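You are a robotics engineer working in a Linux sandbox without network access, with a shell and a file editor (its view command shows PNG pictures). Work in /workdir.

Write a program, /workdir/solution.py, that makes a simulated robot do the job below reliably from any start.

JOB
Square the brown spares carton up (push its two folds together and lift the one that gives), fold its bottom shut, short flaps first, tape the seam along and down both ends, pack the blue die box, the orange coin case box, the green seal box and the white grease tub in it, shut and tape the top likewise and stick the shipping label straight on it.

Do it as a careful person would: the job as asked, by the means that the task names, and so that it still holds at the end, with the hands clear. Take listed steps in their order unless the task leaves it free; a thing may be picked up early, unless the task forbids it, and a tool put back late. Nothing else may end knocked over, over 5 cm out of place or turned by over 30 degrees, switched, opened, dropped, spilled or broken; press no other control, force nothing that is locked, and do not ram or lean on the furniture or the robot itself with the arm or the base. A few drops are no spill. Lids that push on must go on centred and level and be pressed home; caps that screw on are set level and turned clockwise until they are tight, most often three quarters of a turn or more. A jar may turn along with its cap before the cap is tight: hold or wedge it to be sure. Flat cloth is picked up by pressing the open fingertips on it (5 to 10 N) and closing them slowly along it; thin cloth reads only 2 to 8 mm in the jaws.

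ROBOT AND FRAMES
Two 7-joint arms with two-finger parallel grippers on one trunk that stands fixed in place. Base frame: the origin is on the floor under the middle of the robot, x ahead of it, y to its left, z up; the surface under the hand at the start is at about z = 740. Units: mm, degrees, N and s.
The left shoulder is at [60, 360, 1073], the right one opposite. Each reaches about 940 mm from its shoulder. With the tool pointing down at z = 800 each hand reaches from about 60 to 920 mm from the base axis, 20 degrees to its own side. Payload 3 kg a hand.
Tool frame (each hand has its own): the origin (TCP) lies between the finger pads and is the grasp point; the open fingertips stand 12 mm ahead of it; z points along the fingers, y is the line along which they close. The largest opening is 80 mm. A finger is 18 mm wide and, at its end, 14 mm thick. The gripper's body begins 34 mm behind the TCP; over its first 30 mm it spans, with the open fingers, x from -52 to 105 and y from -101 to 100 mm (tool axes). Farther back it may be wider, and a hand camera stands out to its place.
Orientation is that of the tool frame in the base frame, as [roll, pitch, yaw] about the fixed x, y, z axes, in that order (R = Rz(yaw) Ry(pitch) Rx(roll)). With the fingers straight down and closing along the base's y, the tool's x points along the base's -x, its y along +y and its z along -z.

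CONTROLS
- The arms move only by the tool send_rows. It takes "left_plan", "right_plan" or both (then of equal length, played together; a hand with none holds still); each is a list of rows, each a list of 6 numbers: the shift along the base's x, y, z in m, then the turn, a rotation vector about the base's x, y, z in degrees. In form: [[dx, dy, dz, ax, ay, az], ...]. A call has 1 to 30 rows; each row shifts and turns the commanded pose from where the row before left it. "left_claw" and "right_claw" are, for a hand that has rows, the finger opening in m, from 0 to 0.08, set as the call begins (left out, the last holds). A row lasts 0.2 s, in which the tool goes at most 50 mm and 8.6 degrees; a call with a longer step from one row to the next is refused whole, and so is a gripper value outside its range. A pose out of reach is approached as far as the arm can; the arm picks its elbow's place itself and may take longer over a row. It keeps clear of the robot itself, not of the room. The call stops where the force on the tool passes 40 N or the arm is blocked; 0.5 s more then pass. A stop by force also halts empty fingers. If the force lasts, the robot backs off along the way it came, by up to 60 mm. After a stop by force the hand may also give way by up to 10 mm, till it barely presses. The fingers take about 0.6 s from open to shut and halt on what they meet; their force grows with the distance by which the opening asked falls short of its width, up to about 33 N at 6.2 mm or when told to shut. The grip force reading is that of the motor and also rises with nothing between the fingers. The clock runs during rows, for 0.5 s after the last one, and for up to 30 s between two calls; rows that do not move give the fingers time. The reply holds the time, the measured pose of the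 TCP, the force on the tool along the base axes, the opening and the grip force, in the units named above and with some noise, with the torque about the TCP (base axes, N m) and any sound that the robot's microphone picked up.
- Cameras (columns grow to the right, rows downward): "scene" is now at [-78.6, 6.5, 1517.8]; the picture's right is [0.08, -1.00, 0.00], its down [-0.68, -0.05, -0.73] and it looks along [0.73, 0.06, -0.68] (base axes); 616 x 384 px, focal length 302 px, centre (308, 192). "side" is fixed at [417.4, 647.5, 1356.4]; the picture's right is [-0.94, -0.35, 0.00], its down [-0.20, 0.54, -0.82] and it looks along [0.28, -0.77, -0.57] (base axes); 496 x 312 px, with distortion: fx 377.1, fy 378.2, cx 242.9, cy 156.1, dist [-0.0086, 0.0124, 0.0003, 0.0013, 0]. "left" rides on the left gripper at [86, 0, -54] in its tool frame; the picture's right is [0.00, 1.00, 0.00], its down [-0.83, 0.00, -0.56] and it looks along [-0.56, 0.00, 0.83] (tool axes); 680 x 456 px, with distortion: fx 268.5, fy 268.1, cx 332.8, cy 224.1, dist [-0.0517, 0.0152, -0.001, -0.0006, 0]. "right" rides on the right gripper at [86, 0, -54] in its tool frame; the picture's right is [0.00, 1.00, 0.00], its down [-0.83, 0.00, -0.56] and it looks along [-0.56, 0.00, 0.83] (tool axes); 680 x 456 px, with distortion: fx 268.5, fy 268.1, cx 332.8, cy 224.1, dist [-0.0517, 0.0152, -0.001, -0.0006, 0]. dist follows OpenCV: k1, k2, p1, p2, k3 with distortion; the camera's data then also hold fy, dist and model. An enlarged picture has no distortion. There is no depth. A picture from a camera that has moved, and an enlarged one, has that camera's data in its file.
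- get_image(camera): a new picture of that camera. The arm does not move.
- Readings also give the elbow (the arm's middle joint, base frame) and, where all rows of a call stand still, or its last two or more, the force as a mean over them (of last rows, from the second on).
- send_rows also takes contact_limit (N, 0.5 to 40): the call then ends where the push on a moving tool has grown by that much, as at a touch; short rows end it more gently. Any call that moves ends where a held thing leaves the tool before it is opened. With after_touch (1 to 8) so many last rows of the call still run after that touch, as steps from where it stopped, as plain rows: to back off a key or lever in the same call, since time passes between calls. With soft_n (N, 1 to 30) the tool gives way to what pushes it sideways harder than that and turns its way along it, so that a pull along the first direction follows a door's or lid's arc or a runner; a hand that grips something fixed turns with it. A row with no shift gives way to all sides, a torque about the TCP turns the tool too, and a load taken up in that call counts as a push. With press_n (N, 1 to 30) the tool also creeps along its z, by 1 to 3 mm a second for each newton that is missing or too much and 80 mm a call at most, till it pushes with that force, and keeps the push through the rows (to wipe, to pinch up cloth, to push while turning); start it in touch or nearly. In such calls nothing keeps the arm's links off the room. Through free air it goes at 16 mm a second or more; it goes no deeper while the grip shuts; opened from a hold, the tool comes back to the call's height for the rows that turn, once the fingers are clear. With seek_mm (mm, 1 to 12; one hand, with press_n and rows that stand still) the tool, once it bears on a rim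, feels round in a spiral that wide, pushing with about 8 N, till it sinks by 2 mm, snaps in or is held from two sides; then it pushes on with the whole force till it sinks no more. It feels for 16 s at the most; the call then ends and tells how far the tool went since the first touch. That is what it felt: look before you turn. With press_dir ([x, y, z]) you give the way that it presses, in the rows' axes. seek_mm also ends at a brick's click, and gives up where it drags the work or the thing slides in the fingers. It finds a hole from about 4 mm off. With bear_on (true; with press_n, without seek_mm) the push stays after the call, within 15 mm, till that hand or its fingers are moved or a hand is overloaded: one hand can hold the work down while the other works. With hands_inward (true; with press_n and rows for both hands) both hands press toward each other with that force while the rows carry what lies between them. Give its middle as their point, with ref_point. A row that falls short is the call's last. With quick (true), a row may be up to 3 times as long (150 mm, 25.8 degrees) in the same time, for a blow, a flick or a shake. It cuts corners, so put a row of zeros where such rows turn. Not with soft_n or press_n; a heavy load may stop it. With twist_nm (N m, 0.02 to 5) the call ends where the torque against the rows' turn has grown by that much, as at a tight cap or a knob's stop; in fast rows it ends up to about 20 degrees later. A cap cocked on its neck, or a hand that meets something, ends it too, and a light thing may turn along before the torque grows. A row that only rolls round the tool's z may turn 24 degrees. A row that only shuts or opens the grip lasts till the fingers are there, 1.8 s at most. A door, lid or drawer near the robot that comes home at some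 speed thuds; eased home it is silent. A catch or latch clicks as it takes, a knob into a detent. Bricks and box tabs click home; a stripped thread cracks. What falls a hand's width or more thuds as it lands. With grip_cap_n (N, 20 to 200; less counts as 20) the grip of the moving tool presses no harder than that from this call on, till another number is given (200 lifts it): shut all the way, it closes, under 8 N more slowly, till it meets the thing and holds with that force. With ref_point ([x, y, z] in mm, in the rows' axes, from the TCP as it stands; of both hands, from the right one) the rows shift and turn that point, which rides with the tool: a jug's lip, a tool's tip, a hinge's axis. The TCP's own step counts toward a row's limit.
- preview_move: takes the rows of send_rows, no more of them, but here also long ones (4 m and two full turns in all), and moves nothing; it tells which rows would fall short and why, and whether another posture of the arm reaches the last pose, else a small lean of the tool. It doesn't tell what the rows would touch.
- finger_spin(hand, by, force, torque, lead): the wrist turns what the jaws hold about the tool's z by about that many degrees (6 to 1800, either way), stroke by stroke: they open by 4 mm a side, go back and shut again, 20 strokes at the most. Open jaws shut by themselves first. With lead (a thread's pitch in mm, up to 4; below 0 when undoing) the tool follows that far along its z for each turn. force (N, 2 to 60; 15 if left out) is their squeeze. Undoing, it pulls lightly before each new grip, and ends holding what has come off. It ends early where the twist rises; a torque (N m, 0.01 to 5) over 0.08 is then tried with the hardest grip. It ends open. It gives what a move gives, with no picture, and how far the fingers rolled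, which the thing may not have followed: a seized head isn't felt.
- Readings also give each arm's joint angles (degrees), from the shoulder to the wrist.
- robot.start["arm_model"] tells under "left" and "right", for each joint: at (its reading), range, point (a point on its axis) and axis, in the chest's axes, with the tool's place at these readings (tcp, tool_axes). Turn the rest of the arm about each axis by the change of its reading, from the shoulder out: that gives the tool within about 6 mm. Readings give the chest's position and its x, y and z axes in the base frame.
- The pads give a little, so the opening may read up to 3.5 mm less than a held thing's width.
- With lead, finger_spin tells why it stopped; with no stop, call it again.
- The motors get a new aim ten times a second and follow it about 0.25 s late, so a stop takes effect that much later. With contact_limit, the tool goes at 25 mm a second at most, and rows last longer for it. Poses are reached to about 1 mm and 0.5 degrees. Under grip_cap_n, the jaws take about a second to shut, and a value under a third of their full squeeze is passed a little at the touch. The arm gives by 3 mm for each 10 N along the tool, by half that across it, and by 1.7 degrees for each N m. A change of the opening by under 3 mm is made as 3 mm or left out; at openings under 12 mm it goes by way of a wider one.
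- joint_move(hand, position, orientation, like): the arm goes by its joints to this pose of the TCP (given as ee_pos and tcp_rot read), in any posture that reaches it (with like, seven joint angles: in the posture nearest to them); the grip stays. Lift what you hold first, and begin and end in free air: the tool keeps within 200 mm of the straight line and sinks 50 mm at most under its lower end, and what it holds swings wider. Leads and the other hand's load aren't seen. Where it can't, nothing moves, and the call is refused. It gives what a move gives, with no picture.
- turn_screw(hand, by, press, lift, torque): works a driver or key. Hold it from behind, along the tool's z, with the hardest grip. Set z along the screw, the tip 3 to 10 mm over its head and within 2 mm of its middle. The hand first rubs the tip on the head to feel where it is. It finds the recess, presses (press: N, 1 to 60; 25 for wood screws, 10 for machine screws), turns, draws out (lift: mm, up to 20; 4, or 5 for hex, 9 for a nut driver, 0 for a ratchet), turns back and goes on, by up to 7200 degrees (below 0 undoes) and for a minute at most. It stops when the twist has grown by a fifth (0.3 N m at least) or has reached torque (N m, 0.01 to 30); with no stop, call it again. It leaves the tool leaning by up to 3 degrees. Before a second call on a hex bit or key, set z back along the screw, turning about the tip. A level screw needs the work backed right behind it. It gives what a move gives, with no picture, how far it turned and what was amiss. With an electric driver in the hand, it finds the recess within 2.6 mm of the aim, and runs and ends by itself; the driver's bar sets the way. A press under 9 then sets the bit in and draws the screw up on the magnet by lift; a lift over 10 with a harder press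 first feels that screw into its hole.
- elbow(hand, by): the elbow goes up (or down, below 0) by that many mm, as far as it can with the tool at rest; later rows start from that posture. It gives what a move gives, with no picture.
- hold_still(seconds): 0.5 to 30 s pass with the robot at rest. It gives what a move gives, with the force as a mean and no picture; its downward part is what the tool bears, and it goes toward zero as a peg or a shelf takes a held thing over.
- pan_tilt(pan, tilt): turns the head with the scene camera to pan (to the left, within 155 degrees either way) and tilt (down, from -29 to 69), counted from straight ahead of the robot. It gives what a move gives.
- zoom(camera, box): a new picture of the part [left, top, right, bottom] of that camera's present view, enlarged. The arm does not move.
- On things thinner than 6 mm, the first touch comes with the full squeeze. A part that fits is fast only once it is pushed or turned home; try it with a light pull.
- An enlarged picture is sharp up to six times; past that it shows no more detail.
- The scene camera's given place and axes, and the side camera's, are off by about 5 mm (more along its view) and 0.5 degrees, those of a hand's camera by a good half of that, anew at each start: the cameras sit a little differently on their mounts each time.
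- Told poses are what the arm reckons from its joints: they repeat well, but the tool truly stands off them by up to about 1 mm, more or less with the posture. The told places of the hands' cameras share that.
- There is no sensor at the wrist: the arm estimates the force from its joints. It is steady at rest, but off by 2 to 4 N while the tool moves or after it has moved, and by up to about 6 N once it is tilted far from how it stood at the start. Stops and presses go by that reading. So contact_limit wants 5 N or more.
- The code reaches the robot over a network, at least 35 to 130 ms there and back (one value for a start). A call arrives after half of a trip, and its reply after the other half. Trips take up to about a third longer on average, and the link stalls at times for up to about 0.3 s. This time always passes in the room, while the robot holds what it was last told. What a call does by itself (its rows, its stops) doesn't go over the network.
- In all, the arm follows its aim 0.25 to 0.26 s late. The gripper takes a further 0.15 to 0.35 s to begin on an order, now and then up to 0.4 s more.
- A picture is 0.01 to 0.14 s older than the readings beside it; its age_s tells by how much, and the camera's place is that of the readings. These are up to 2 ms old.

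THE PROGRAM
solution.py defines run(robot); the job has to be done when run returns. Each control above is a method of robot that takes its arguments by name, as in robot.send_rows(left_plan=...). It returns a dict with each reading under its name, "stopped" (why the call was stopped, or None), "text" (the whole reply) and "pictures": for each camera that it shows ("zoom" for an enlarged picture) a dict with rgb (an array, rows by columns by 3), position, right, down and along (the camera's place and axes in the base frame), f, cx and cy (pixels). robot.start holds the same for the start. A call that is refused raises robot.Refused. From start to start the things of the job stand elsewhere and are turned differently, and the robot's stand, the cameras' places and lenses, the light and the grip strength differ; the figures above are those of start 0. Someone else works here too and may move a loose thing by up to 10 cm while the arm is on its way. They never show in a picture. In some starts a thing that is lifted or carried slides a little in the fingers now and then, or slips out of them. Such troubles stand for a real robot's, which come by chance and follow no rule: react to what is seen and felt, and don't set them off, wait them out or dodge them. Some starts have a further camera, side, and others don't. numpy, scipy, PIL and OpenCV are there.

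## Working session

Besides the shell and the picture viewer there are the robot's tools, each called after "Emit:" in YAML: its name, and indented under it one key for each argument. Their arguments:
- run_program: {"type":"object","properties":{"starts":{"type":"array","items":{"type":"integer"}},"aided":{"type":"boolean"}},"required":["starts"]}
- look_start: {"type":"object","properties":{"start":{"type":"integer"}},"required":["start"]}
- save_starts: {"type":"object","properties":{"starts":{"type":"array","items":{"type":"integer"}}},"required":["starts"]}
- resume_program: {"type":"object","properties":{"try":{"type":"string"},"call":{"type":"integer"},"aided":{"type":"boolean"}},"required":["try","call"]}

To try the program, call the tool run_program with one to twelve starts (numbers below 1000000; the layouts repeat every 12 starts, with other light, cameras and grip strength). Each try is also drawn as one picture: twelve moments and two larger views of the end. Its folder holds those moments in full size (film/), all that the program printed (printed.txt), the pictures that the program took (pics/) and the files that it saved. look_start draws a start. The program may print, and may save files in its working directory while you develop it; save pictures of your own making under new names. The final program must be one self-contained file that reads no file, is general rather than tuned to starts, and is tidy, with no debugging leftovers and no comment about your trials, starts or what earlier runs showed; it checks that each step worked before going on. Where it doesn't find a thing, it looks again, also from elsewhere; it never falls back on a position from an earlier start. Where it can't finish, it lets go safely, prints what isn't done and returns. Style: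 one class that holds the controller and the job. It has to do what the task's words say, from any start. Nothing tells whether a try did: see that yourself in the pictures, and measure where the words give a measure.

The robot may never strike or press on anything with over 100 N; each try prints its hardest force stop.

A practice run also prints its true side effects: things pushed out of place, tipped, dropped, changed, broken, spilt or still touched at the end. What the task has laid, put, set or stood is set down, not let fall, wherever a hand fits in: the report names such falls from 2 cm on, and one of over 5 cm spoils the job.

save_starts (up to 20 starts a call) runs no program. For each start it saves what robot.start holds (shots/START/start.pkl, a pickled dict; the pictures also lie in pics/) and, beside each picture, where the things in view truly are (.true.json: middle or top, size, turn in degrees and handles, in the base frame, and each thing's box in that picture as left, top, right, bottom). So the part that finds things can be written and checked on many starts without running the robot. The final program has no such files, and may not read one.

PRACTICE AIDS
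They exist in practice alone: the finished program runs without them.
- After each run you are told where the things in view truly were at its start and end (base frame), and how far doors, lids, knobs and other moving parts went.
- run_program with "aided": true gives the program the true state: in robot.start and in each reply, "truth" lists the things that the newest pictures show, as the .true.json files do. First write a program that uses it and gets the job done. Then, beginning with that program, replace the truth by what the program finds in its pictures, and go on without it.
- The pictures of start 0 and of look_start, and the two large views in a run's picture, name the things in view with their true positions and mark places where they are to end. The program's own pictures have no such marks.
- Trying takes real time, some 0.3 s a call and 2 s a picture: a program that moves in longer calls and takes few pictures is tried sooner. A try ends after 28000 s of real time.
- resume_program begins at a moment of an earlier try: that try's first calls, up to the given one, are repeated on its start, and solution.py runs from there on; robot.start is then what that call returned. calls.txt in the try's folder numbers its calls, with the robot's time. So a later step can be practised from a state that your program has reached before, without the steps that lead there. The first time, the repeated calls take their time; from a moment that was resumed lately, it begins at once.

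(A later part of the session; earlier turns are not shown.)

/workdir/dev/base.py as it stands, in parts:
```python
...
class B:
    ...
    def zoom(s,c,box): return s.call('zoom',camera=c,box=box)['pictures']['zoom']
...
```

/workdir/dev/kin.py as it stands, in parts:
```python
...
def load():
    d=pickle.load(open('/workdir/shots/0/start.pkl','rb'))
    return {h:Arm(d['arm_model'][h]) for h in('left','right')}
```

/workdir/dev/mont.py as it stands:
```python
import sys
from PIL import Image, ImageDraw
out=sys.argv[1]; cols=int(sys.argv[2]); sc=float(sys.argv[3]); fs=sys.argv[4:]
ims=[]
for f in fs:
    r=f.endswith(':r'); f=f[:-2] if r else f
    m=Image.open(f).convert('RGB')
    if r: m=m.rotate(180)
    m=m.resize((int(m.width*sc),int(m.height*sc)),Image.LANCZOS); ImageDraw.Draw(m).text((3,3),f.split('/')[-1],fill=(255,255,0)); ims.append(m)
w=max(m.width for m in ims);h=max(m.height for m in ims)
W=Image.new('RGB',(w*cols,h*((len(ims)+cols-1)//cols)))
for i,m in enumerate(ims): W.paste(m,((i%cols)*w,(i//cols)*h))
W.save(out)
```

Emit:
run_program:
  starts: [0]
  aided: true

```text
start 0: the program ran to its end; ended at 33 s after 20 calls; force stops 0; side effects: sp gun is still touched; picture: runs/013_start0/film.png
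truly, at the start (base frame, mm): brown spares carton middle [731.0, -161.0, 742.0], turned -105.0 degrees; blue die box middle [618.0, 131.0, 760.0], turned -73.0 degrees; brown spares carton inside top [688.0, -149.0, 818.0], turned -105.0 degrees; orange coin case box middle [624.0, 32.0, 757.0], turned -41.0 degrees; green seal box middle [724.0, 100.0, 752.0], turned -23.0 degrees; white grease tub middle [645.0, 223.0, 759.0], turned 169.0 degrees; shipping label middle [839.0, 260.0, 815.0], turned -95.0 degrees; brown spares carton back bottom flap middle [607.0, -283.0, 751.0], turned to 0.0 degrees (shut 90.0, open 0.0); brown spares carton back wall middle [693.0, -306.0, 751.0], turned to 178.0 degrees (shut 90.0, open 0.0); brown spares carton right bottom flap middle [602.0, -318.0, 744.0], turned to -0.0 degrees (shut 90.0, open 0.0); brown spares carton front bottom flap middle [645.0, -138.0, 742.0], turned to 0.0 degrees (shut 90.0, open 0.0); brown spares carton left bottom flap middle [658.0, -105.0, 748.0], turned to 0.0 degrees (shut 90.0, open 0.0); brown spares carton left wall middle [740.0, -127.0, 748.0], turned to 2.0 degrees (shut 90.0, open 0.0); brown spares carton back top flap middle [779.0, -328.0, 751.0], turned to 0.0 degrees (shut 90.0, open 0.0); brown spares carton front top flap middle [817.0, -183.0, 742.0], turned to 0.0 degrees (shut 90.0, open 0.0); brown spares carton left top flap middle [822.0, -148.0, 748.0], turned to 0.0 degrees (shut 90.0, open 0.0)
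truly, at the end (base frame, mm): brown spares carton middle [731.0, -161.0, 742.0], turned -105.0 degrees; blue die box middle [618.0, 131.0, 760.0], turned -73.0 degrees; brown spares carton inside top [688.0, -149.0, 818.0], turned -105.0 degrees; orange coin case box middle [624.0, 32.0, 757.0], turned -41.0 degrees; green seal box middle [724.0, 100.0, 752.0], turned -23.0 degrees; white grease tub middle [645.0, 223.0, 759.0], turned 169.0 degrees; shipping label middle [839.0, 260.0, 815.0], turned -95.0 degrees; red tape gun middle [679.0, -111.0, 936.0], turned -14.0 degrees; brown spares carton left bottom flap middle [658.0, -105.0, 748.0], turned to 0.4 degrees (shut 90.0, open 0.0); brown spares carton front bottom flap middle [645.0, -138.0, 742.0], turned to 0.0 degrees (shut 90.0, open 0.0); brown spares carton left wall middle [740.0, -127.0, 748.0], turned to 2.0 degrees (shut 90.0, open 0.0); label feeder middle [865.0, 257.0, 777.0], turned -95.0 degrees; brown spares carton left top flap middle [822.0, -148.0, 748.0], turned to 0.0 degrees (shut 90.0, open 0.0); brown spares carton back bottom flap middle [607.0, -283.0, 751.0], turned to 0.0 degrees (shut 90.0, open 0.0); brown spares carton front top flap middle [817.0, -183.0, 742.0], turned to 0.0 degrees (shut 90.0, open 0.0); brown spares carton back wall middle [693.0, -306.0, 751.0], turned to 178.0 degrees (shut 90.0, open 0.0)
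truly, parts that move: brown spares carton back bottom flap turns from 90 (shut) to 0 (open) degrees: 0 at the start, 0 to 0 on the way, 0 at the end; brown spares carton back wall turns from 90 (shut) to 0 (open) degrees: 178 at the start, 178 to 178 on the way, 178 at the end; brown spares carton right bottom flap turns from 90 (shut) to 0 (open) degrees: -0 at the start, -0 to -0 on the way, -0 at the end; brown spares carton front bottom flap turns from 90 (shut) to 0 (open) degrees: 0 at the start, 0 to 0 on the way, 0 at the end; brown spares carton left bottom flap turns from 90 (shut) to 0 (open) degrees: 0 at the start, 0 to 0.4 on the way, 0.4 at the end; brown spares carton left wall turns from 90 (shut) to 0 (open) degrees: 2 at the start, 2 to 2 on the way, 2 at the end; brown spares carton back top flap turns from 90 (shut) to 0 (open) degrees: 0 at the start, 0 to 0 on the way, 0 at the end; brown spares carton front top flap turns from 90 (shut) to 0 (open) degrees: 0 at the start, 0 to 0 on the way, 0 at the end
#1 r [ 818.3 -538.9  829.9] e[-0.6 -0.3  0.9] a0.1 F[-1.3  1.4 -0.6] w60.0
#2 r [ 818.3 -538.1  769. ] e[-0.6  0.5  0. ] a0.1 F[ 0.1 -0.3  0.4] w60.0
#3 r [ 818.4 -538.2  769.5] e[-0.5  0.4  0.5] a0.1 F[-1.  -0.2  0.6] w22.0
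#4 r [ 818.3 -538.   829.8] e[-0.6  0.6  0.8] a0.2 F[ 0.4  2.  -3. ] w22.0
#5 r [ 600.3 -399.8 1050.5] e[0.3 0.2 0.5] a0.3 F[-0.9  1.  -4.3] w22.0
#6 r [ 749.3 -128.7 1024.9] e[1.7 0.5 0.2] a0.4 F[-0.6  1.9 -1.7] w22.0
    q [-16.3, 36.3, 25.9, 99.6, 93.3, 65.6, 33.4]
#7 l [662.4 101.2 886.9] e[ 0.4  0.1 -0.1] a0.4 F[-0.1  2.1  2.8] w80.0
    q [-40.8, 55.6, 61.8, 115.3, -32.7, 22.8, -46.6]
#8 r [ 748.  -129.7  974.5] e[ 0.4 -0.5 -0.2] a0.2 F[ 1.2  2.2 -2.5] w22.0
   !! ["stopped in row 6 (right hand): the force on the tool changed by as much as was asked; the commanded pose now lies on the row's line, as far along as the tool got"]
#9 r [ 747.4 -129.1  966.6] e[0. 0. 0.] a0.0 F[ 0.2  1.8 -0.5] w22.0
#10 r [ 747.7 -128.4  966.1] e[0.3 0.7 3.5] a0.1 F[-0.3  1.1  7.3] w22.0
#11 r [ 724.4 -122.4  966.1] e[1.1 0.2 3.5] a0.5 F[2.3 1.3 7.6] w22.0
   gun handle [33.4  0.5 -0.1] centre [-60.2  17.1  -0.4] 12
#13 r [ 700.5 -116.6  966.1] e[ 1.4 -0.4  3.5] a0.7 F[3.4 1.7 7.9] w22.0
   gun handle [33.4  0.4  0.1] centre [-59.4  17.6   1. ] 14
#15 r [ 677.2 -109.9  966. ] e[ 2.2 -0.2  3.4] a0.6 F[1.6 1.7 8.8] w22.0
   gun handle [33.6 -0.4  0.2] centre [-60.1  17.1   0.2] 16
#17 r [ 653.6 -104.1  965.7] e[ 2.8 -0.9  3.1] a0.5 F[1.2 1.4 9.2] w22.0
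   gun handle [33.8  0.4 -0.4] centre [-59.7  16.8   0.3] 18
#19 r [ 652.5 -103.8  991.8] e[ 1.7 -0.6 -0.8] a0.1 F[-0.7  1.2 -2.5] w22.0
   gun handle [33.7  0.   0.3] centre [-59.7  17.5   0. ] 20
   carton [731.0, -161.0, 742.0] yaw -105.0 tilt 0 20 | bbf=0 fbf=0 lbf=0 rbf=-0? btf=0? ftf=0 ltf=0 bw=178 lw=2
```

```bash
cd /workdir/dev; cat > zr <<'E'
#!/bin/bash
R=${5:-$(ls -d /workdir/runs/*/ | tail -1)}
python3 /workdir/dev/mont.py /tmp/m.png $1 $2 $(ls $R/pics/*zoom.png | tail -n +$3 | head -$4| sed 's/$/:r/')
E
chmod +x zr; ./zr 3 .8 1 9
```

```text
(no output)
```

View /tmp/m.png

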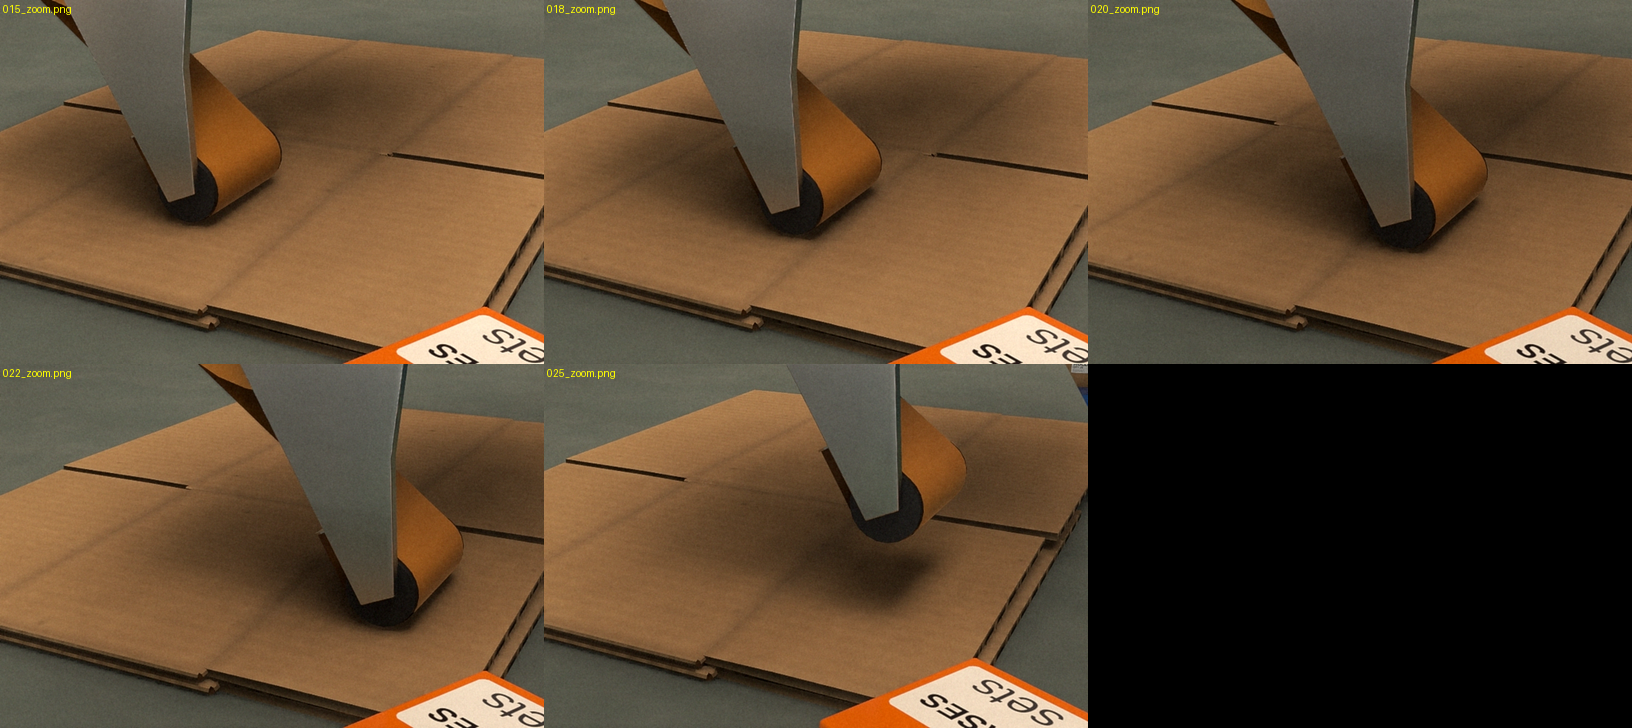

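```bash
cd /workdir; ls; ls dev runs; cat dev/base.py; cat dev/sq.py; cat dev/gun.py; cat dev/e1.py
```

```text
dev
pics
runs
shots
solution.py
start0
dev:
base.py
base0.py
e1.py
gun.py
kin.py
mk
mont.py
pr
sq.py
zm
zr

runs:
002_start0
003_start0
004_start0
005_start0
006_start0
007_start0
008_start0
009_start0
010_start0
011_start0
012_start0
013_start0
import numpy as np, cv2, json, os, sys, time
from scipy.spatial.transform import Rotation as Rot
from PIL import Image
np.set_printoptions(precision=1,suppress=True,linewidth=200)
X,Y,Z=np.eye(3)
def V(*a): return np.array(a,float)
def unit(v):
    v=np.asarray(v,float); return v/np.linalg.norm(v)
def frame(z,x=None,y=None):
    z=unit(z)
    if x is not None:
        x=np.asarray(x,float); x=unit(x-z*(x@z)); y=np.cross(z,x)
    else:
        y=np.asarray(y,float); y=unit(y-z*(y@z)); x=np.cross(y,z)
    return np.column_stack([x,y,z])
def rot(axis,deg): return Rot.from_rotvec(unit(axis)*np.radians(deg)).as_matrix()
def rv(R): return Rot.from_matrix(R).as_rotvec(degrees=True)
def sind(a): return np.sin(np.radians(a))
def cosd(a): return np.cos(np.radians(a))
DOWN=frame([0,0,-1],x=[-1,0,0])
CAMP=V(86,0,-54); CAMR=np.column_stack([[0,1,0],[-.828,0,-.561],[-.561,0,.828]])
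def proj(c,P):
    q=np.atleast_2d(P)-c['position']; x=q@c['right']/(q@c['along']); y=q@c['down']/(q@c['along'])
    if c.get('dist') is not None:
        k1,k2,p1,p2,k3=c['dist']; r2=x*x+y*y; f=1+k1*r2+k2*r2*r2+k3*r2**3
        x,y=x*f+2*p1*x*y+p2*(r2+2*x*x),y*f+p1*(r2+2*y*y)+2*p2*x*y
    return np.stack([c['f']*x+c['cx'],c.get('fy',c['f'])*y+c['cy']],-1)
KNOWN=('time:','chest','head pan','left joints allow','right joints allow','stops so far')+tuple(h+k for h in('left_','right_') for k in('ee_pos','tcp_rot','ft_force','moment','grip_width','grasp_force','joint angles','elbow:','mean force'))
class B:
    def __init__(s,robot):
        s.r=robot; s.last=robot.start; s.cmd={h:s.pose(h) for h in('left','right')}; s.T={}; s.cams={}; s.n=0; s.quiet=False
        s.take(robot.start)
    def take(s,d):
        if 'left_ee_pos' in d: s.last=d
        if d.get('truth'): s.tt=s.n
        for c,p in (d.get('pictures') or {}).items():
            if c!='zoom': s.cams[c]=p
        for x in d.get('truth') or []: s.T[x['name'].replace('brown spares ','')]=dict(x,t=s.n)
        return d
    def call(s,name,**kw):
        s.n+=1
        return s.take(getattr(s.r,name)(**kw))
    def pose(s,h):
        return np.array(s.last[h+'_ee_pos'],float),Rot.from_euler('xyz',s.last[h+'_tcp_rot'],degrees=True).as_matrix()
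    def force(s,h): return np.array(s.last[h+'_ft_force'])
    def run(s,paths,step=45,dstep=8,claw=None,hold=0,**kw):
        """paths: hand -> list of (p,R), equal length."""
        cur={h:s.cmd[h] for h in paths}; rows={h:[] for h in paths}; ends={h:[] for h in paths}
        for k in range(max(len(v) for v in paths.values())):
            nxt={}; n=1
            for h,v in paths.items():
                p,R=v[min(k,len(v)-1)]; p=cur[h][0] if p is None else np.array(p,float); R=cur[h][1] if R is None else R
                nxt[h]=(p,R); n=max(n,int(np.ceil(max(np.linalg.norm(p-cur[h][0])/step,np.linalg.norm(rv(R@cur[h][1].T))/dstep)-1e-6)))
            for h in paths:
                dp=(nxt[h][0]-cur[h][0])/n; dr=rv(nxt[h][1]@cur[h][1].T)/n
                for i in range(1,n+1):
                    rows[h].append([float(x) for x in np.r_[dp/1000,dr]]); ends[h].append((cur[h][0]+dp*i,Rot.from_rotvec(dr*i,degrees=True).as_matrix()@cur[h][1]))
            cur=nxt
        for h in paths:
            rows[h]+=[[0]*6]*hold; ends[h]+=[cur[h]]*hold
        N=len(rows[h]); m=int(np.ceil(N/np.ceil(N/30)))
        for i in range(0,N,m):
            a={h+'_plan':rows[h][i:i+m] for h in paths}
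            if i==0 and claw: a.update({h+'_claw':w/1000 for h,w in claw.items()})
            d=s.call('send_rows',**a,**kw)
            for h in paths: s.cmd[h]=ends[h][min(i+m,N)-1]
            odd=[l for l in d['text'].split('\n') if not l.startswith(KNOWN)]
            if odd or d['stopped']: print('   !!',odd or d['stopped'])
            if d['stopped'] or any('out of reach' in l for l in odd):
                for h in paths: s.cmd[h]=s.pose(h)
                break
        if any(k in kw for k in('press_n','soft_n')):
            for h in paths: s.cmd[h]=s.pose(h)
        if not s.quiet: s.show(*paths)
        return d
    def show(s,*hs):
        print(f'#{s.n}',*[f"{h[0]} {s.pose(h)[0]} e{s.pose(h)[0]-s.cmd[h][0]} a{np.linalg.norm(rv(s.pose(h)[1]@s.cmd[h][1].T)):.1f} F{s.force(h)} w{s.last[h+'_grip_width']}" for h in hs])
    def go(s,h,p=None,R=None,w=None,**kw):
        return s.run({h:[(p,R)]},claw=None if w is None else {h:w},**kw)
    def by(s,h,d,**kw): return s.go(h,s.cmd[h][0]+np.array(d,float),**kw)
    def grip(s,h,w,**kw): return s.go(h,w=w,hold=3,**kw)
    def jm(s,h,p,R,like=None):
        kw={} if like is None else {'like':[float(x) for x in like]}
        d=s.call('joint_move',hand=h,position=[float(x) for x in p],orientation=[float(x) for x in Rot.from_matrix(R).as_euler('xyz',degrees=True)],**kw)
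        s.cmd[h]=(np.array(p,float),R)
        if d['stopped']: print('   !!',d['stopped']); s.cmd[h]=s.pose(h)
        s.show(h); print('    q',d[h+'_joint angles'])
    def pic(s,c): return s.call('get_image',camera=c)['pictures'][c]
    def zoom(s,c,box): return s.call('zoom',camera=c,box=box)['pictures']['zoom']
    def cam(s,c):
        if c in('left','right'):
            p,R=s.pose(c); A=R@CAMR
            return dict(position=p+R@CAMP,right=A[:,0],down=A[:,1],along=A[:,2],f=268.5,cx=332.8,cy=224.1,size=(680,456))
        if c not in s.cams: s.pic(c)
        return dict(s.cams[c],size=s.cams[c]['rgb'].shape[1::-1])
    def look(s,c,P,r):
        cam=s.cam(c); P=np.array(P,float); u,v=proj(cam,P)[0]; W,H=cam['size']
        half=min(W/2,cam['f']*r/((P-cam['position'])@cam['along'])); hh=half*H/W
        u=np.clip(u,half,W-half); v=np.clip(v,hh,H-hh)
        return s.zoom(c,[int(u-half),int(v-hh),int(u+half),int(v+hh)])
    def carton(s):
        t=s.T.get('carton',{}); print('   carton',t.get('centre'),'yaw',t.get('yaw'),'tilt',t.get('tilt'),t.get('t'),'|',' '.join(f"{''.join(w[0] for w in n.split()[1:])}={x['now']:.0f}"+('' if x['t']>=s.n-2 else '?') for n,x in sorted(s.T.items(),key=lambda kv:kv[0].split()[::-1]) if 'now' in x))
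def aim(eye,target,down):
    a=unit(np.array(target,float)-eye); d=unit(np.array(down,float)-a*(a@np.array(down,float))); R=np.column_stack([np.cross(d,a),d,a])@CAMR.T
    R=Rot.from_matrix(R).as_matrix()
    return np.array(eye,float)-R@CAMP,R
def square(b,angles=(8,15,25,35,45,60,75,90),look=True):
    t=b.T['carton']; c=V(*t['centre'][:2],740); yaw=t['yaw']; u=V(cosd(yaw),sind(yaw),0); v=np.cross(Z,u)
    RL=rot(v,-3)@rot(Z,yaw)@DOWN; RR=rot(Z,yaw+180)@DOWN
    pl=c-u*(110+17)-v*5+Z*13.3; pr=c+u*(260+17)-v*5+Z*13.5
    b.run({'left':[(pl+50*Z,RL)],'right':[(pr+50*Z,RR)]},claw={'left':0,'right':0})
    b.run({'left':[(pl,RL)],'right':[(pr,RR)]},step=8)
    b.run({'left':[(pl+u*22,None)],'right':[(pr-u*22,None)]},step=2,hold=2)
    hinge=c+u*110+Z*3.4-v*5
    pl,RL=b.pose('left'); pr,RR=b.pose('right'); kl=pl+RL@V(-9,0,9)
    off=RR.T@(hinge+150*(u*cosd(2)+Z*sind(2))-pr)
    for a in angles:
        F=np.interp(a,[8,15,25,45,90],[28,22,14,10,8]); tl=np.interp(a,[15,60],[3,27])
        R1=rot(v,-tl)@rot(Z,yaw)@DOWN; p1=kl+u*F*.5-R1@V(-9,0,9); p1[2]=741.2+12*cosd(tl)+7*sind(tl)
        f=hinge+150*(u*cosd(a)+Z*sind(a)); d=unit(f-(hinge-220*u))
        b.run({'left':[(p1,R1)],'right':[(f-d*F*.5-RR@off,None)]},step=4,dstep=3,hold=2)
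        if look: b.pic('scene'); b.carton()
    return c,u,v
ROLLER=V(-200,-33,0)
def gunpose(P,t,phi):
    R=np.column_stack([cosd(phi)*t+sind(phi)*Z,-sind(phi)*t+cosd(phi)*Z,np.cross(t,Z)])
    return P-R@ROLLER,R
def gunrep(b):
    t=b.T.get('red tape gun'); p,R=b.pose('right')
    print('   gun handle',R.T@(V(*t['handles'][0])-p),'centre',R.T@(V(*t['centre'])-p),t['t'])
def takegun(b):
    u=V(cosd(4),sind(4),0); g=V(784,-541,769)+35*u; R=rot(Z,4)@DOWN
    b.go('right',g+60*Z,R,w=60); b.go('right',g,step=12); b.grip('right',0)
    b.by('right',[0,0,60],step=15)
    return g,R
def run(robot):
    b=B(robot)
    takegun(b)
    c=V(731,-161,740); u=V(cosd(-105),sind(-105),0); v=np.cross(Z,u); t=-v
    b.go('right',[600,-400,1050],DOWN)
    P=c-u*35+v*10+Z*(10+12)
    b.jm('right',*gunpose(P+Z*60,t,80))
    b.jm('left',*aim(V(640,200,880),P+t*40,[0,0,1]))
    b.go('right',*gunpose(P+Z*10,t,80),step=10)
    b.go('right',*gunpose(P-Z*15,t,80),step=2,contact_limit=5)
    b.by('right',-Z*4,hold=4)
    for i in range(4):
        b.by('right',t*25,step=4); b.look('left',P+t*40,100); gunrep(b)
    b.by('right',Z*30,step=3);b.look('left',P+t*60,100); gunrep(b); b.carton()
```

View /workdir/start0/pics/000_scene.png

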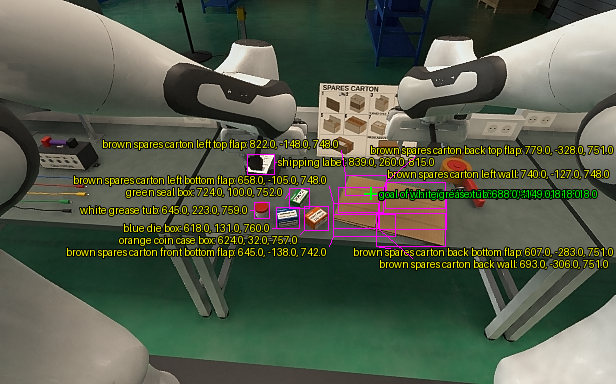

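```bash
cd /workdir; ls runs/*/pics | head -150; cat start0/pics/000_scene.true.json 2>/dev/null | head -c 200; ls shots/0 shots/0/pics; python3 -c "
import json
d=json.load(open('shots/0/pics/000_scene.true.json'))
for x in d: print(x)
"
```

```text
runs/002_start0/pics:
000_left.json
000_left.png
000_right.json
000_right.png
000_scene.json
000_scene.png
000_side.json
000_side.png
002_right.json
002_right.png
003_zoom.json
003_zoom.png
005_right.json
005_right.png
008_right.json
008_right.png
009_zoom.json
009_zoom.png
011_right.json
011_right.png
013_left.json
013_left.png
014_side.json
014_side.png

runs/003_start0/pics:
000_left.json
000_left.png
000_right.json
000_right.png
000_scene.json
000_scene.png
000_side.json
000_side.png
002_zoom.json
002_zoom.png
003_zoom.json
003_zoom.png
004_zoom.json
004_zoom.png
005_zoom.json
005_zoom.png
006_zoom.json
006_zoom.png
007_zoom.json
007_zoom.png
009_right.json
009_right.png
012_right.json
012_right.png
014_right.json
014_right.png
015_zoom.json
015_zoom.png
017_right.json
017_right.png
018_zoom.json
018_zoom.png
023_right.json
023_right.png
024_zoom.json
024_zoom.png

runs/004_start0/pics:
000_left.json
000_left.png
000_right.json
000_right.png
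000_scene.json
000_scene.png
000_side.json
000_side.png
003_zoom.json
003_zoom.png
006_zoom.json
006_zoom.png
008_zoom.json
008_zoom.png
011_zoom.json
011_zoom.png
016_right.json
016_right.png
018_right.json
018_right.png
021_left.json
021_left.png
023_zoom.json
023_zoom.png
025_zoom.json
025_zoom.png
028_zoom.json
028_zoom.png
030_zoom.json
030_zoom.png
034_zoom.json
034_zoom.png
037_zoom.json
037_zoom.png
038_zoom.json
038_zoom.png
039_right.json
039_right.png

runs/005_start0/pics:
000_left.json
000_left.png
000_right.json
000_right.png
000_scene.json
000_scene.png
000_side.json
000_side.png
012_zoom.json
012_zoom.png
013_zoom.json
013_zoom.png
024_zoom.json
024_zoom.png
025_zoom.json
025_zoom.png
029_scene.json
029_scene.png
031_scene.json
031_scene.png
033_scene.json
033_scene.png
035_scene.json
035_scene.png
037_scene.json
037_scene.png
039_scene.json
039_scene.png
040_zoom.json
040_zoom.png
041_zoom.json
041_zoom.png

runs/006_start0/pics:
000_left.json
000_left.png
000_right.json
000_right.png
000_scene.json
000_scene.png
000_side.json
000_side.png
005_scene.json
005_scene.png
007_scene.json
shots/0:
pics
start.pkl

shots/0/pics:
000_left.json
000_left.png
000_left.true.json
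000_right.json
000_right.png
000_right.true.json
000_scene.json
000_scene.png
000_scene.true.json
000_side.json
000_side.png
000_side.true.json
time_s
things
```

```bash
cd /workdir; python3 -c "
import json
d=json.load(open('shots/0/pics/000_scene.true.json'))
for x in d['things']: print(x)
"; python3 - <<'E'
import pickle
s=pickle.load(open('/workdir/shots/0/start.pkl','rb'))
print(s.keys()); print(s['text'])
E
cat dev/zm dev/pr dev/mk dev/kin.py; for f in runs/003_start0/pics/*zoom.png; do echo $f; done
```

```text
{'name': 'brown spares carton', 'centre': [731.0, -161.0, 742.0], 'size': [220.0, 101.0, 4.0], 'yaw': -105.0, 'tilt': 0, 'foot_top_z': [740.0, 743.0]}
{'name': 'blue die box', 'centre': [618.0, 131.0, 760.0], 'size': [70.0, 50.0, 40.0], 'yaw': -73.0, 'tilt': 0, 'foot_top_z': [740.0, 780.0], 'box': [276, 207, 299, 228]}
{'name': 'brown spares carton inside', 'top': [688.0, -149.0, 818.0], 'size': [208.0, 138.0], 'yaw': -105.0}
{'name': 'orange coin case box', 'centre': [624.0, 32.0, 757.0], 'size': [65.0, 50.0, 35.0], 'yaw': -41.0, 'tilt': 0, 'foot_top_z': [740.0, 775.0], 'box': [304, 206, 328, 230]}
{'name': 'green seal box', 'centre': [724.0, 100.0, 752.0], 'size': [75.0, 45.0, 25.0], 'yaw': -23.0, 'tilt': 0, 'foot_top_z': [740.0, 765.0], 'box': [289, 188, 309, 208]}
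{'name': 'white grease tub', 'centre': [645.0, 223.0, 759.0], 'size': [48.0, 48.0, 38.0], 'yaw': 169.0, 'tilt': 0, 'foot_top_z': [740.0, 778.0], 'box': [254, 202, 269, 218]}
{'name': 'shipping label', 'centre': [839.0, 260.0, 815.0], 'size': [76.0, 114.0, 0.0], 'yaw': -95.0, 'tilt': 0, 'foot_top_z': [814.0, 816.0], 'box': [247, 154, 274, 174]}
{'name': 'brown spares carton back bottom flap', 'centre': [607.0, -283.0, 751.0], 'handles': [[569.0, -310.0, 751.0]], 'moves': 'turns', 'axis': [-0.25, -0.97, 0.0], 'pivot': [644.0, -293.0, 751.0], 'now': 0.0, 'shut_open': [90.0, 0.0], 'box': [376, 213, 445, 246]}
{'name': 'brown spares carton back wall', 'centre': [693.0, -306.0, 751.0], 'moves': 'turns', 'axis': [-0.97, 0.25, 0.0], 'pivot': [665.0, -412.0, 749.0], 'now': 178.0, 'shut_open': [90.0, 0.0], 'box': [379, 194, 446, 229]}
{'name': 'brown spares carton right bottom flap', 'centre': [602.0, -318.0, 744.0], 'handles': [[579.0, -287.0, 744.0]], 'moves': 'turns', 'axis': [0.25, 0.97, -0.03], 'pivot': [639.0, -328.0, 744.0], 'now': -0.0, 'shut_open': [90.0, 0.0]}
{'name': 'brown spares carton front bottom flap', 'centre': [645.0, -138.0, 742.0], 'handles': [[625.0, -96.0, 742.0]], 'moves': 'turns', 'axis': [0.25, 0.97, 0.0], 'pivot': [682.0, -148.0, 742.0], 'now': 0.0, 'shut_open': [90.0, 0.0], 'box': [333, 214, 395, 236]}
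{'name': 'brown spares carton left bottom flap', 'centre': [658.0, -105.0, 748.0], 'handles': [[623.0, -121.0, 749.0]], 'moves': 'turns', 'axis': [-0.25, -0.97, 0.03], 'pivot': [695.0, -115.0, 748.0], 'now': 0.0, 'shut_open': [90.0, 0.0], 'box': [333, 203, 378, 228]}
{'name': 'brown spares carton left wall', 'centre': [740.0, -127.0, 748.0], 'moves': 'turns', 'axis': [-0.97, 0.25, 0.0], 'pivot': [721.0, -199.0, 749.0], 'now': 2.0, 'shut_open': [90.0, 0.0], 'box': [338, 187, 383, 212]}
{'name': 'brown spares carton back top flap', 'centre': [779.0, -328.0, 751.0], 'handles': [[807.0, -336.0, 751.0]], 'moves': 'turns', 'axis': [0.25, 0.97, 0.0], 'pivot': [742.0, -318.0, 751.0], 'now': 0.0, 'shut_open': [90.0, 0.0], 'box': [385, 182, 445, 208]}
{'name': 'brown spares carton front top flap', 'centre': [817.0, -183.0, 742.0], 'handles': [[846.0, -191.0, 742.0]], 'moves': 'turns', 'axis': [-0.25, -0.97, 0.0], 'pivot': [780.0, -173.0, 742.0], 'now': 0.0, 'shut_open': [90.0, 0.0]}
{'name': 'brown spares carton left top flap', 'centre': [822.0, -148.0, 748.0], 'handles': [[851.0, -156.0, 748.0]], 'moves': 'turns', 'axis': [0.25, 0.97, -0.03], 'pivot': [785.0, -139.0, 748.0], 'now': 0.0, 'shut_open': [90.0, 0.0], 'box': [345, 175, 386, 195]}
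dict_keys(['stopped', 'text', 'time', 'left_ee_pos', 'left_tcp_rot', 'left_ft_force', 'left_moment', 'left_grip_width', 'left_grasp_force', 'left_joint angles', 'left_elbow', 'right_ee_pos', 'right_tcp_rot', 'right_ft_force', 'right_moment', 'right_grip_width', 'right_grasp_force', 'right_joint angles', 'right_elbow', 'chest position', 'chest axes', 'head pan, tilt', 'pictures', 'arm_model'])
time: 0.0
left_ee_pos: [525.7, 156.6, 1060.1]
left_tcp_rot: [179.9, 0.0, 180.0]
left_ft_force: [0.0, 0.0, 0.0]
left_moment: [0.0, 0.0, 0.0]
left_grip_width: 80.0
left_grasp_force: 0.1
left_joint angles: [18.7, -6.0, 4.8, 127.2, 0.5, 58.8, 23.2]
left_elbow: [104.0, 338.0, 1396.0]
right_ee_pos: [630.6, -245.5, 1048.4]
right_tcp_rot: [-180.0, 0.0, -180.0]
right_ft_force: [0.0, 0.0, 0.0]
right_moment: [0.0, 0.0, 0.0]
right_grip_width: 80.0
right_grasp_force: 0.1
right_joint angles: [6.7, 7.0, 4.8, 113.1, -0.7, 59.9, 11.8]
right_elbow: [178.9, -339.1, 1377.0]
chest position: [-0.1, 0.0, 1072.9]
chest axes: [[1.0, -0.0002, 0.0], [0.0002, 1.0, 0.0], [0.0, 0.0, 1.0]]
head pan, tilt: [4.4, 42.8]
#!/bin/bash
# zm cols scale first count [run]  : montage of zooms of the newest run
R=${5:-$(ls -d /workdir/runs/*/ | tail -1)}
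python3 /workdir/dev/mont.py /tmp/m.png $1 $2 $(ls $R/pics/*zoom.png | tail -n +$3 | head -$4)
#!/bin/bash
R=${2:-$(ls -d /workdir/runs/*/ | tail -1)}
head -${1:-200} $R/printed.txt | cut -c1-260
#!/bin/sh
cd /workdir/dev; cat base.py "$@" > ../solution.py
import numpy as np, pickle
from scipy.spatial.transform import Rotation as Rot
class Arm:
    def __init__(s,m,chest=(0,0,1073)):
        s.q0=np.array(m['at'],float); s.lim=np.array(m['range'],float)
        s.pt=np.array(m['point'],float)+chest; s.ax=np.array(m['axis'],float); s.ax/=np.linalg.norm(s.ax,axis=1)[:,None]
        s.p0=np.array(m['tcp'],float)+chest; s.R0=Rot.from_matrix(np.array(m['tool_axes']).T).as_matrix()
        s.K=np.array([[[0,-a[2],a[1]],[a[2],0,-a[0]],[-a[1],a[0],0]] for a in s.ax]); s.K2=s.K@s.K
    def fk(s,q):
        R=np.eye(3); t=np.zeros(3); P=[];A=[]
        d=np.radians(np.asarray(q)-s.q0)
        for i in range(7):
            P.append(R@s.pt[i]+t); A.append(R@s.ax[i])
            Ri=np.eye(3)+np.sin(d[i])*s.K[i]+(1-np.cos(d[i]))*s.K2[i]
            t=t+R@(s.pt[i]-Ri@s.pt[i]); R=R@Ri
        return R@s.p0+t,R@s.R0,np.array(P),np.array(A)
    def ik(s,p,R,q,it=60,margin=3):
        q=np.array(q,float); lo=s.lim[:,0]+margin; hi=s.lim[:,1]-margin; lo[3]=30
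        for k in range(it):
            pp,RR,P,A=s.fk(q)
            e=np.r_[p-pp,200*Rot.from_matrix(R@RR.T).as_rotvec()]
            if np.linalg.norm(e)<0.3: break
            J=np.vstack([np.cross(A,pp-P).T,200*A.T])
            free=np.ones(7,bool)
            for _ in range(3):
                Jf=J*free; dq=np.degrees(Jf.T@np.linalg.solve(Jf@Jf.T+100*np.eye(6),e))
                bad=((q<=lo)&(dq<0))|((q>=hi)&(dq>0))
                if not bad.any(): break
                free&=~bad
            dq*=min(1,12/max(1e-9,np.abs(dq).max())); q=np.clip(q+dq,lo,hi)
        return q,np.linalg.norm(e)
def load():
    d=pickle.load(open('/workdir/shots/0/start.pkl','rb'))
    return {h:Arm(d['arm_model'][h]) for h in('left','right')}
runs/003_start0/pics/002_zoom.png
runs/003_start0/pics/003_zoom.png
runs/003_start0/pics/004_zoom.png
runs/003_start0/pics/005_zoom.png
runs/003_start0/pics/006_zoom.png
runs/003_start0/pics/007_zoom.png
runs/003_start0/pics/015_zoom.png
runs/003_start0/pics/018_zoom.png
runs/003_start0/pics/024_zoom.png
```

```bash
cd /workdir/dev; ./zm 3 0.9 0 6 003; python3 -c "
from PIL import Image; print(Image.open('/tmp/m.png').size)"
```

```text
(1632, 728)ls: cannot access '003/pics/*zoom.png': No such file or directory
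Traceback (most recent call last):
  File "/workdir/dev/mont.py", line 10, in <module>
    w=max(m.width for m in ims);h=max(m.height for m in ims)
ValueError: max() iterable argument is empty
```

```bash
cd /workdir/dev; ./zm 3 0.85 1 9 /workdir/runs/003_start0; cp /tmp/m.png /tmp/m1.png; ./zm 3 0.8 1 11 /workdir/runs/004_start0
```

```text
(no output)
```

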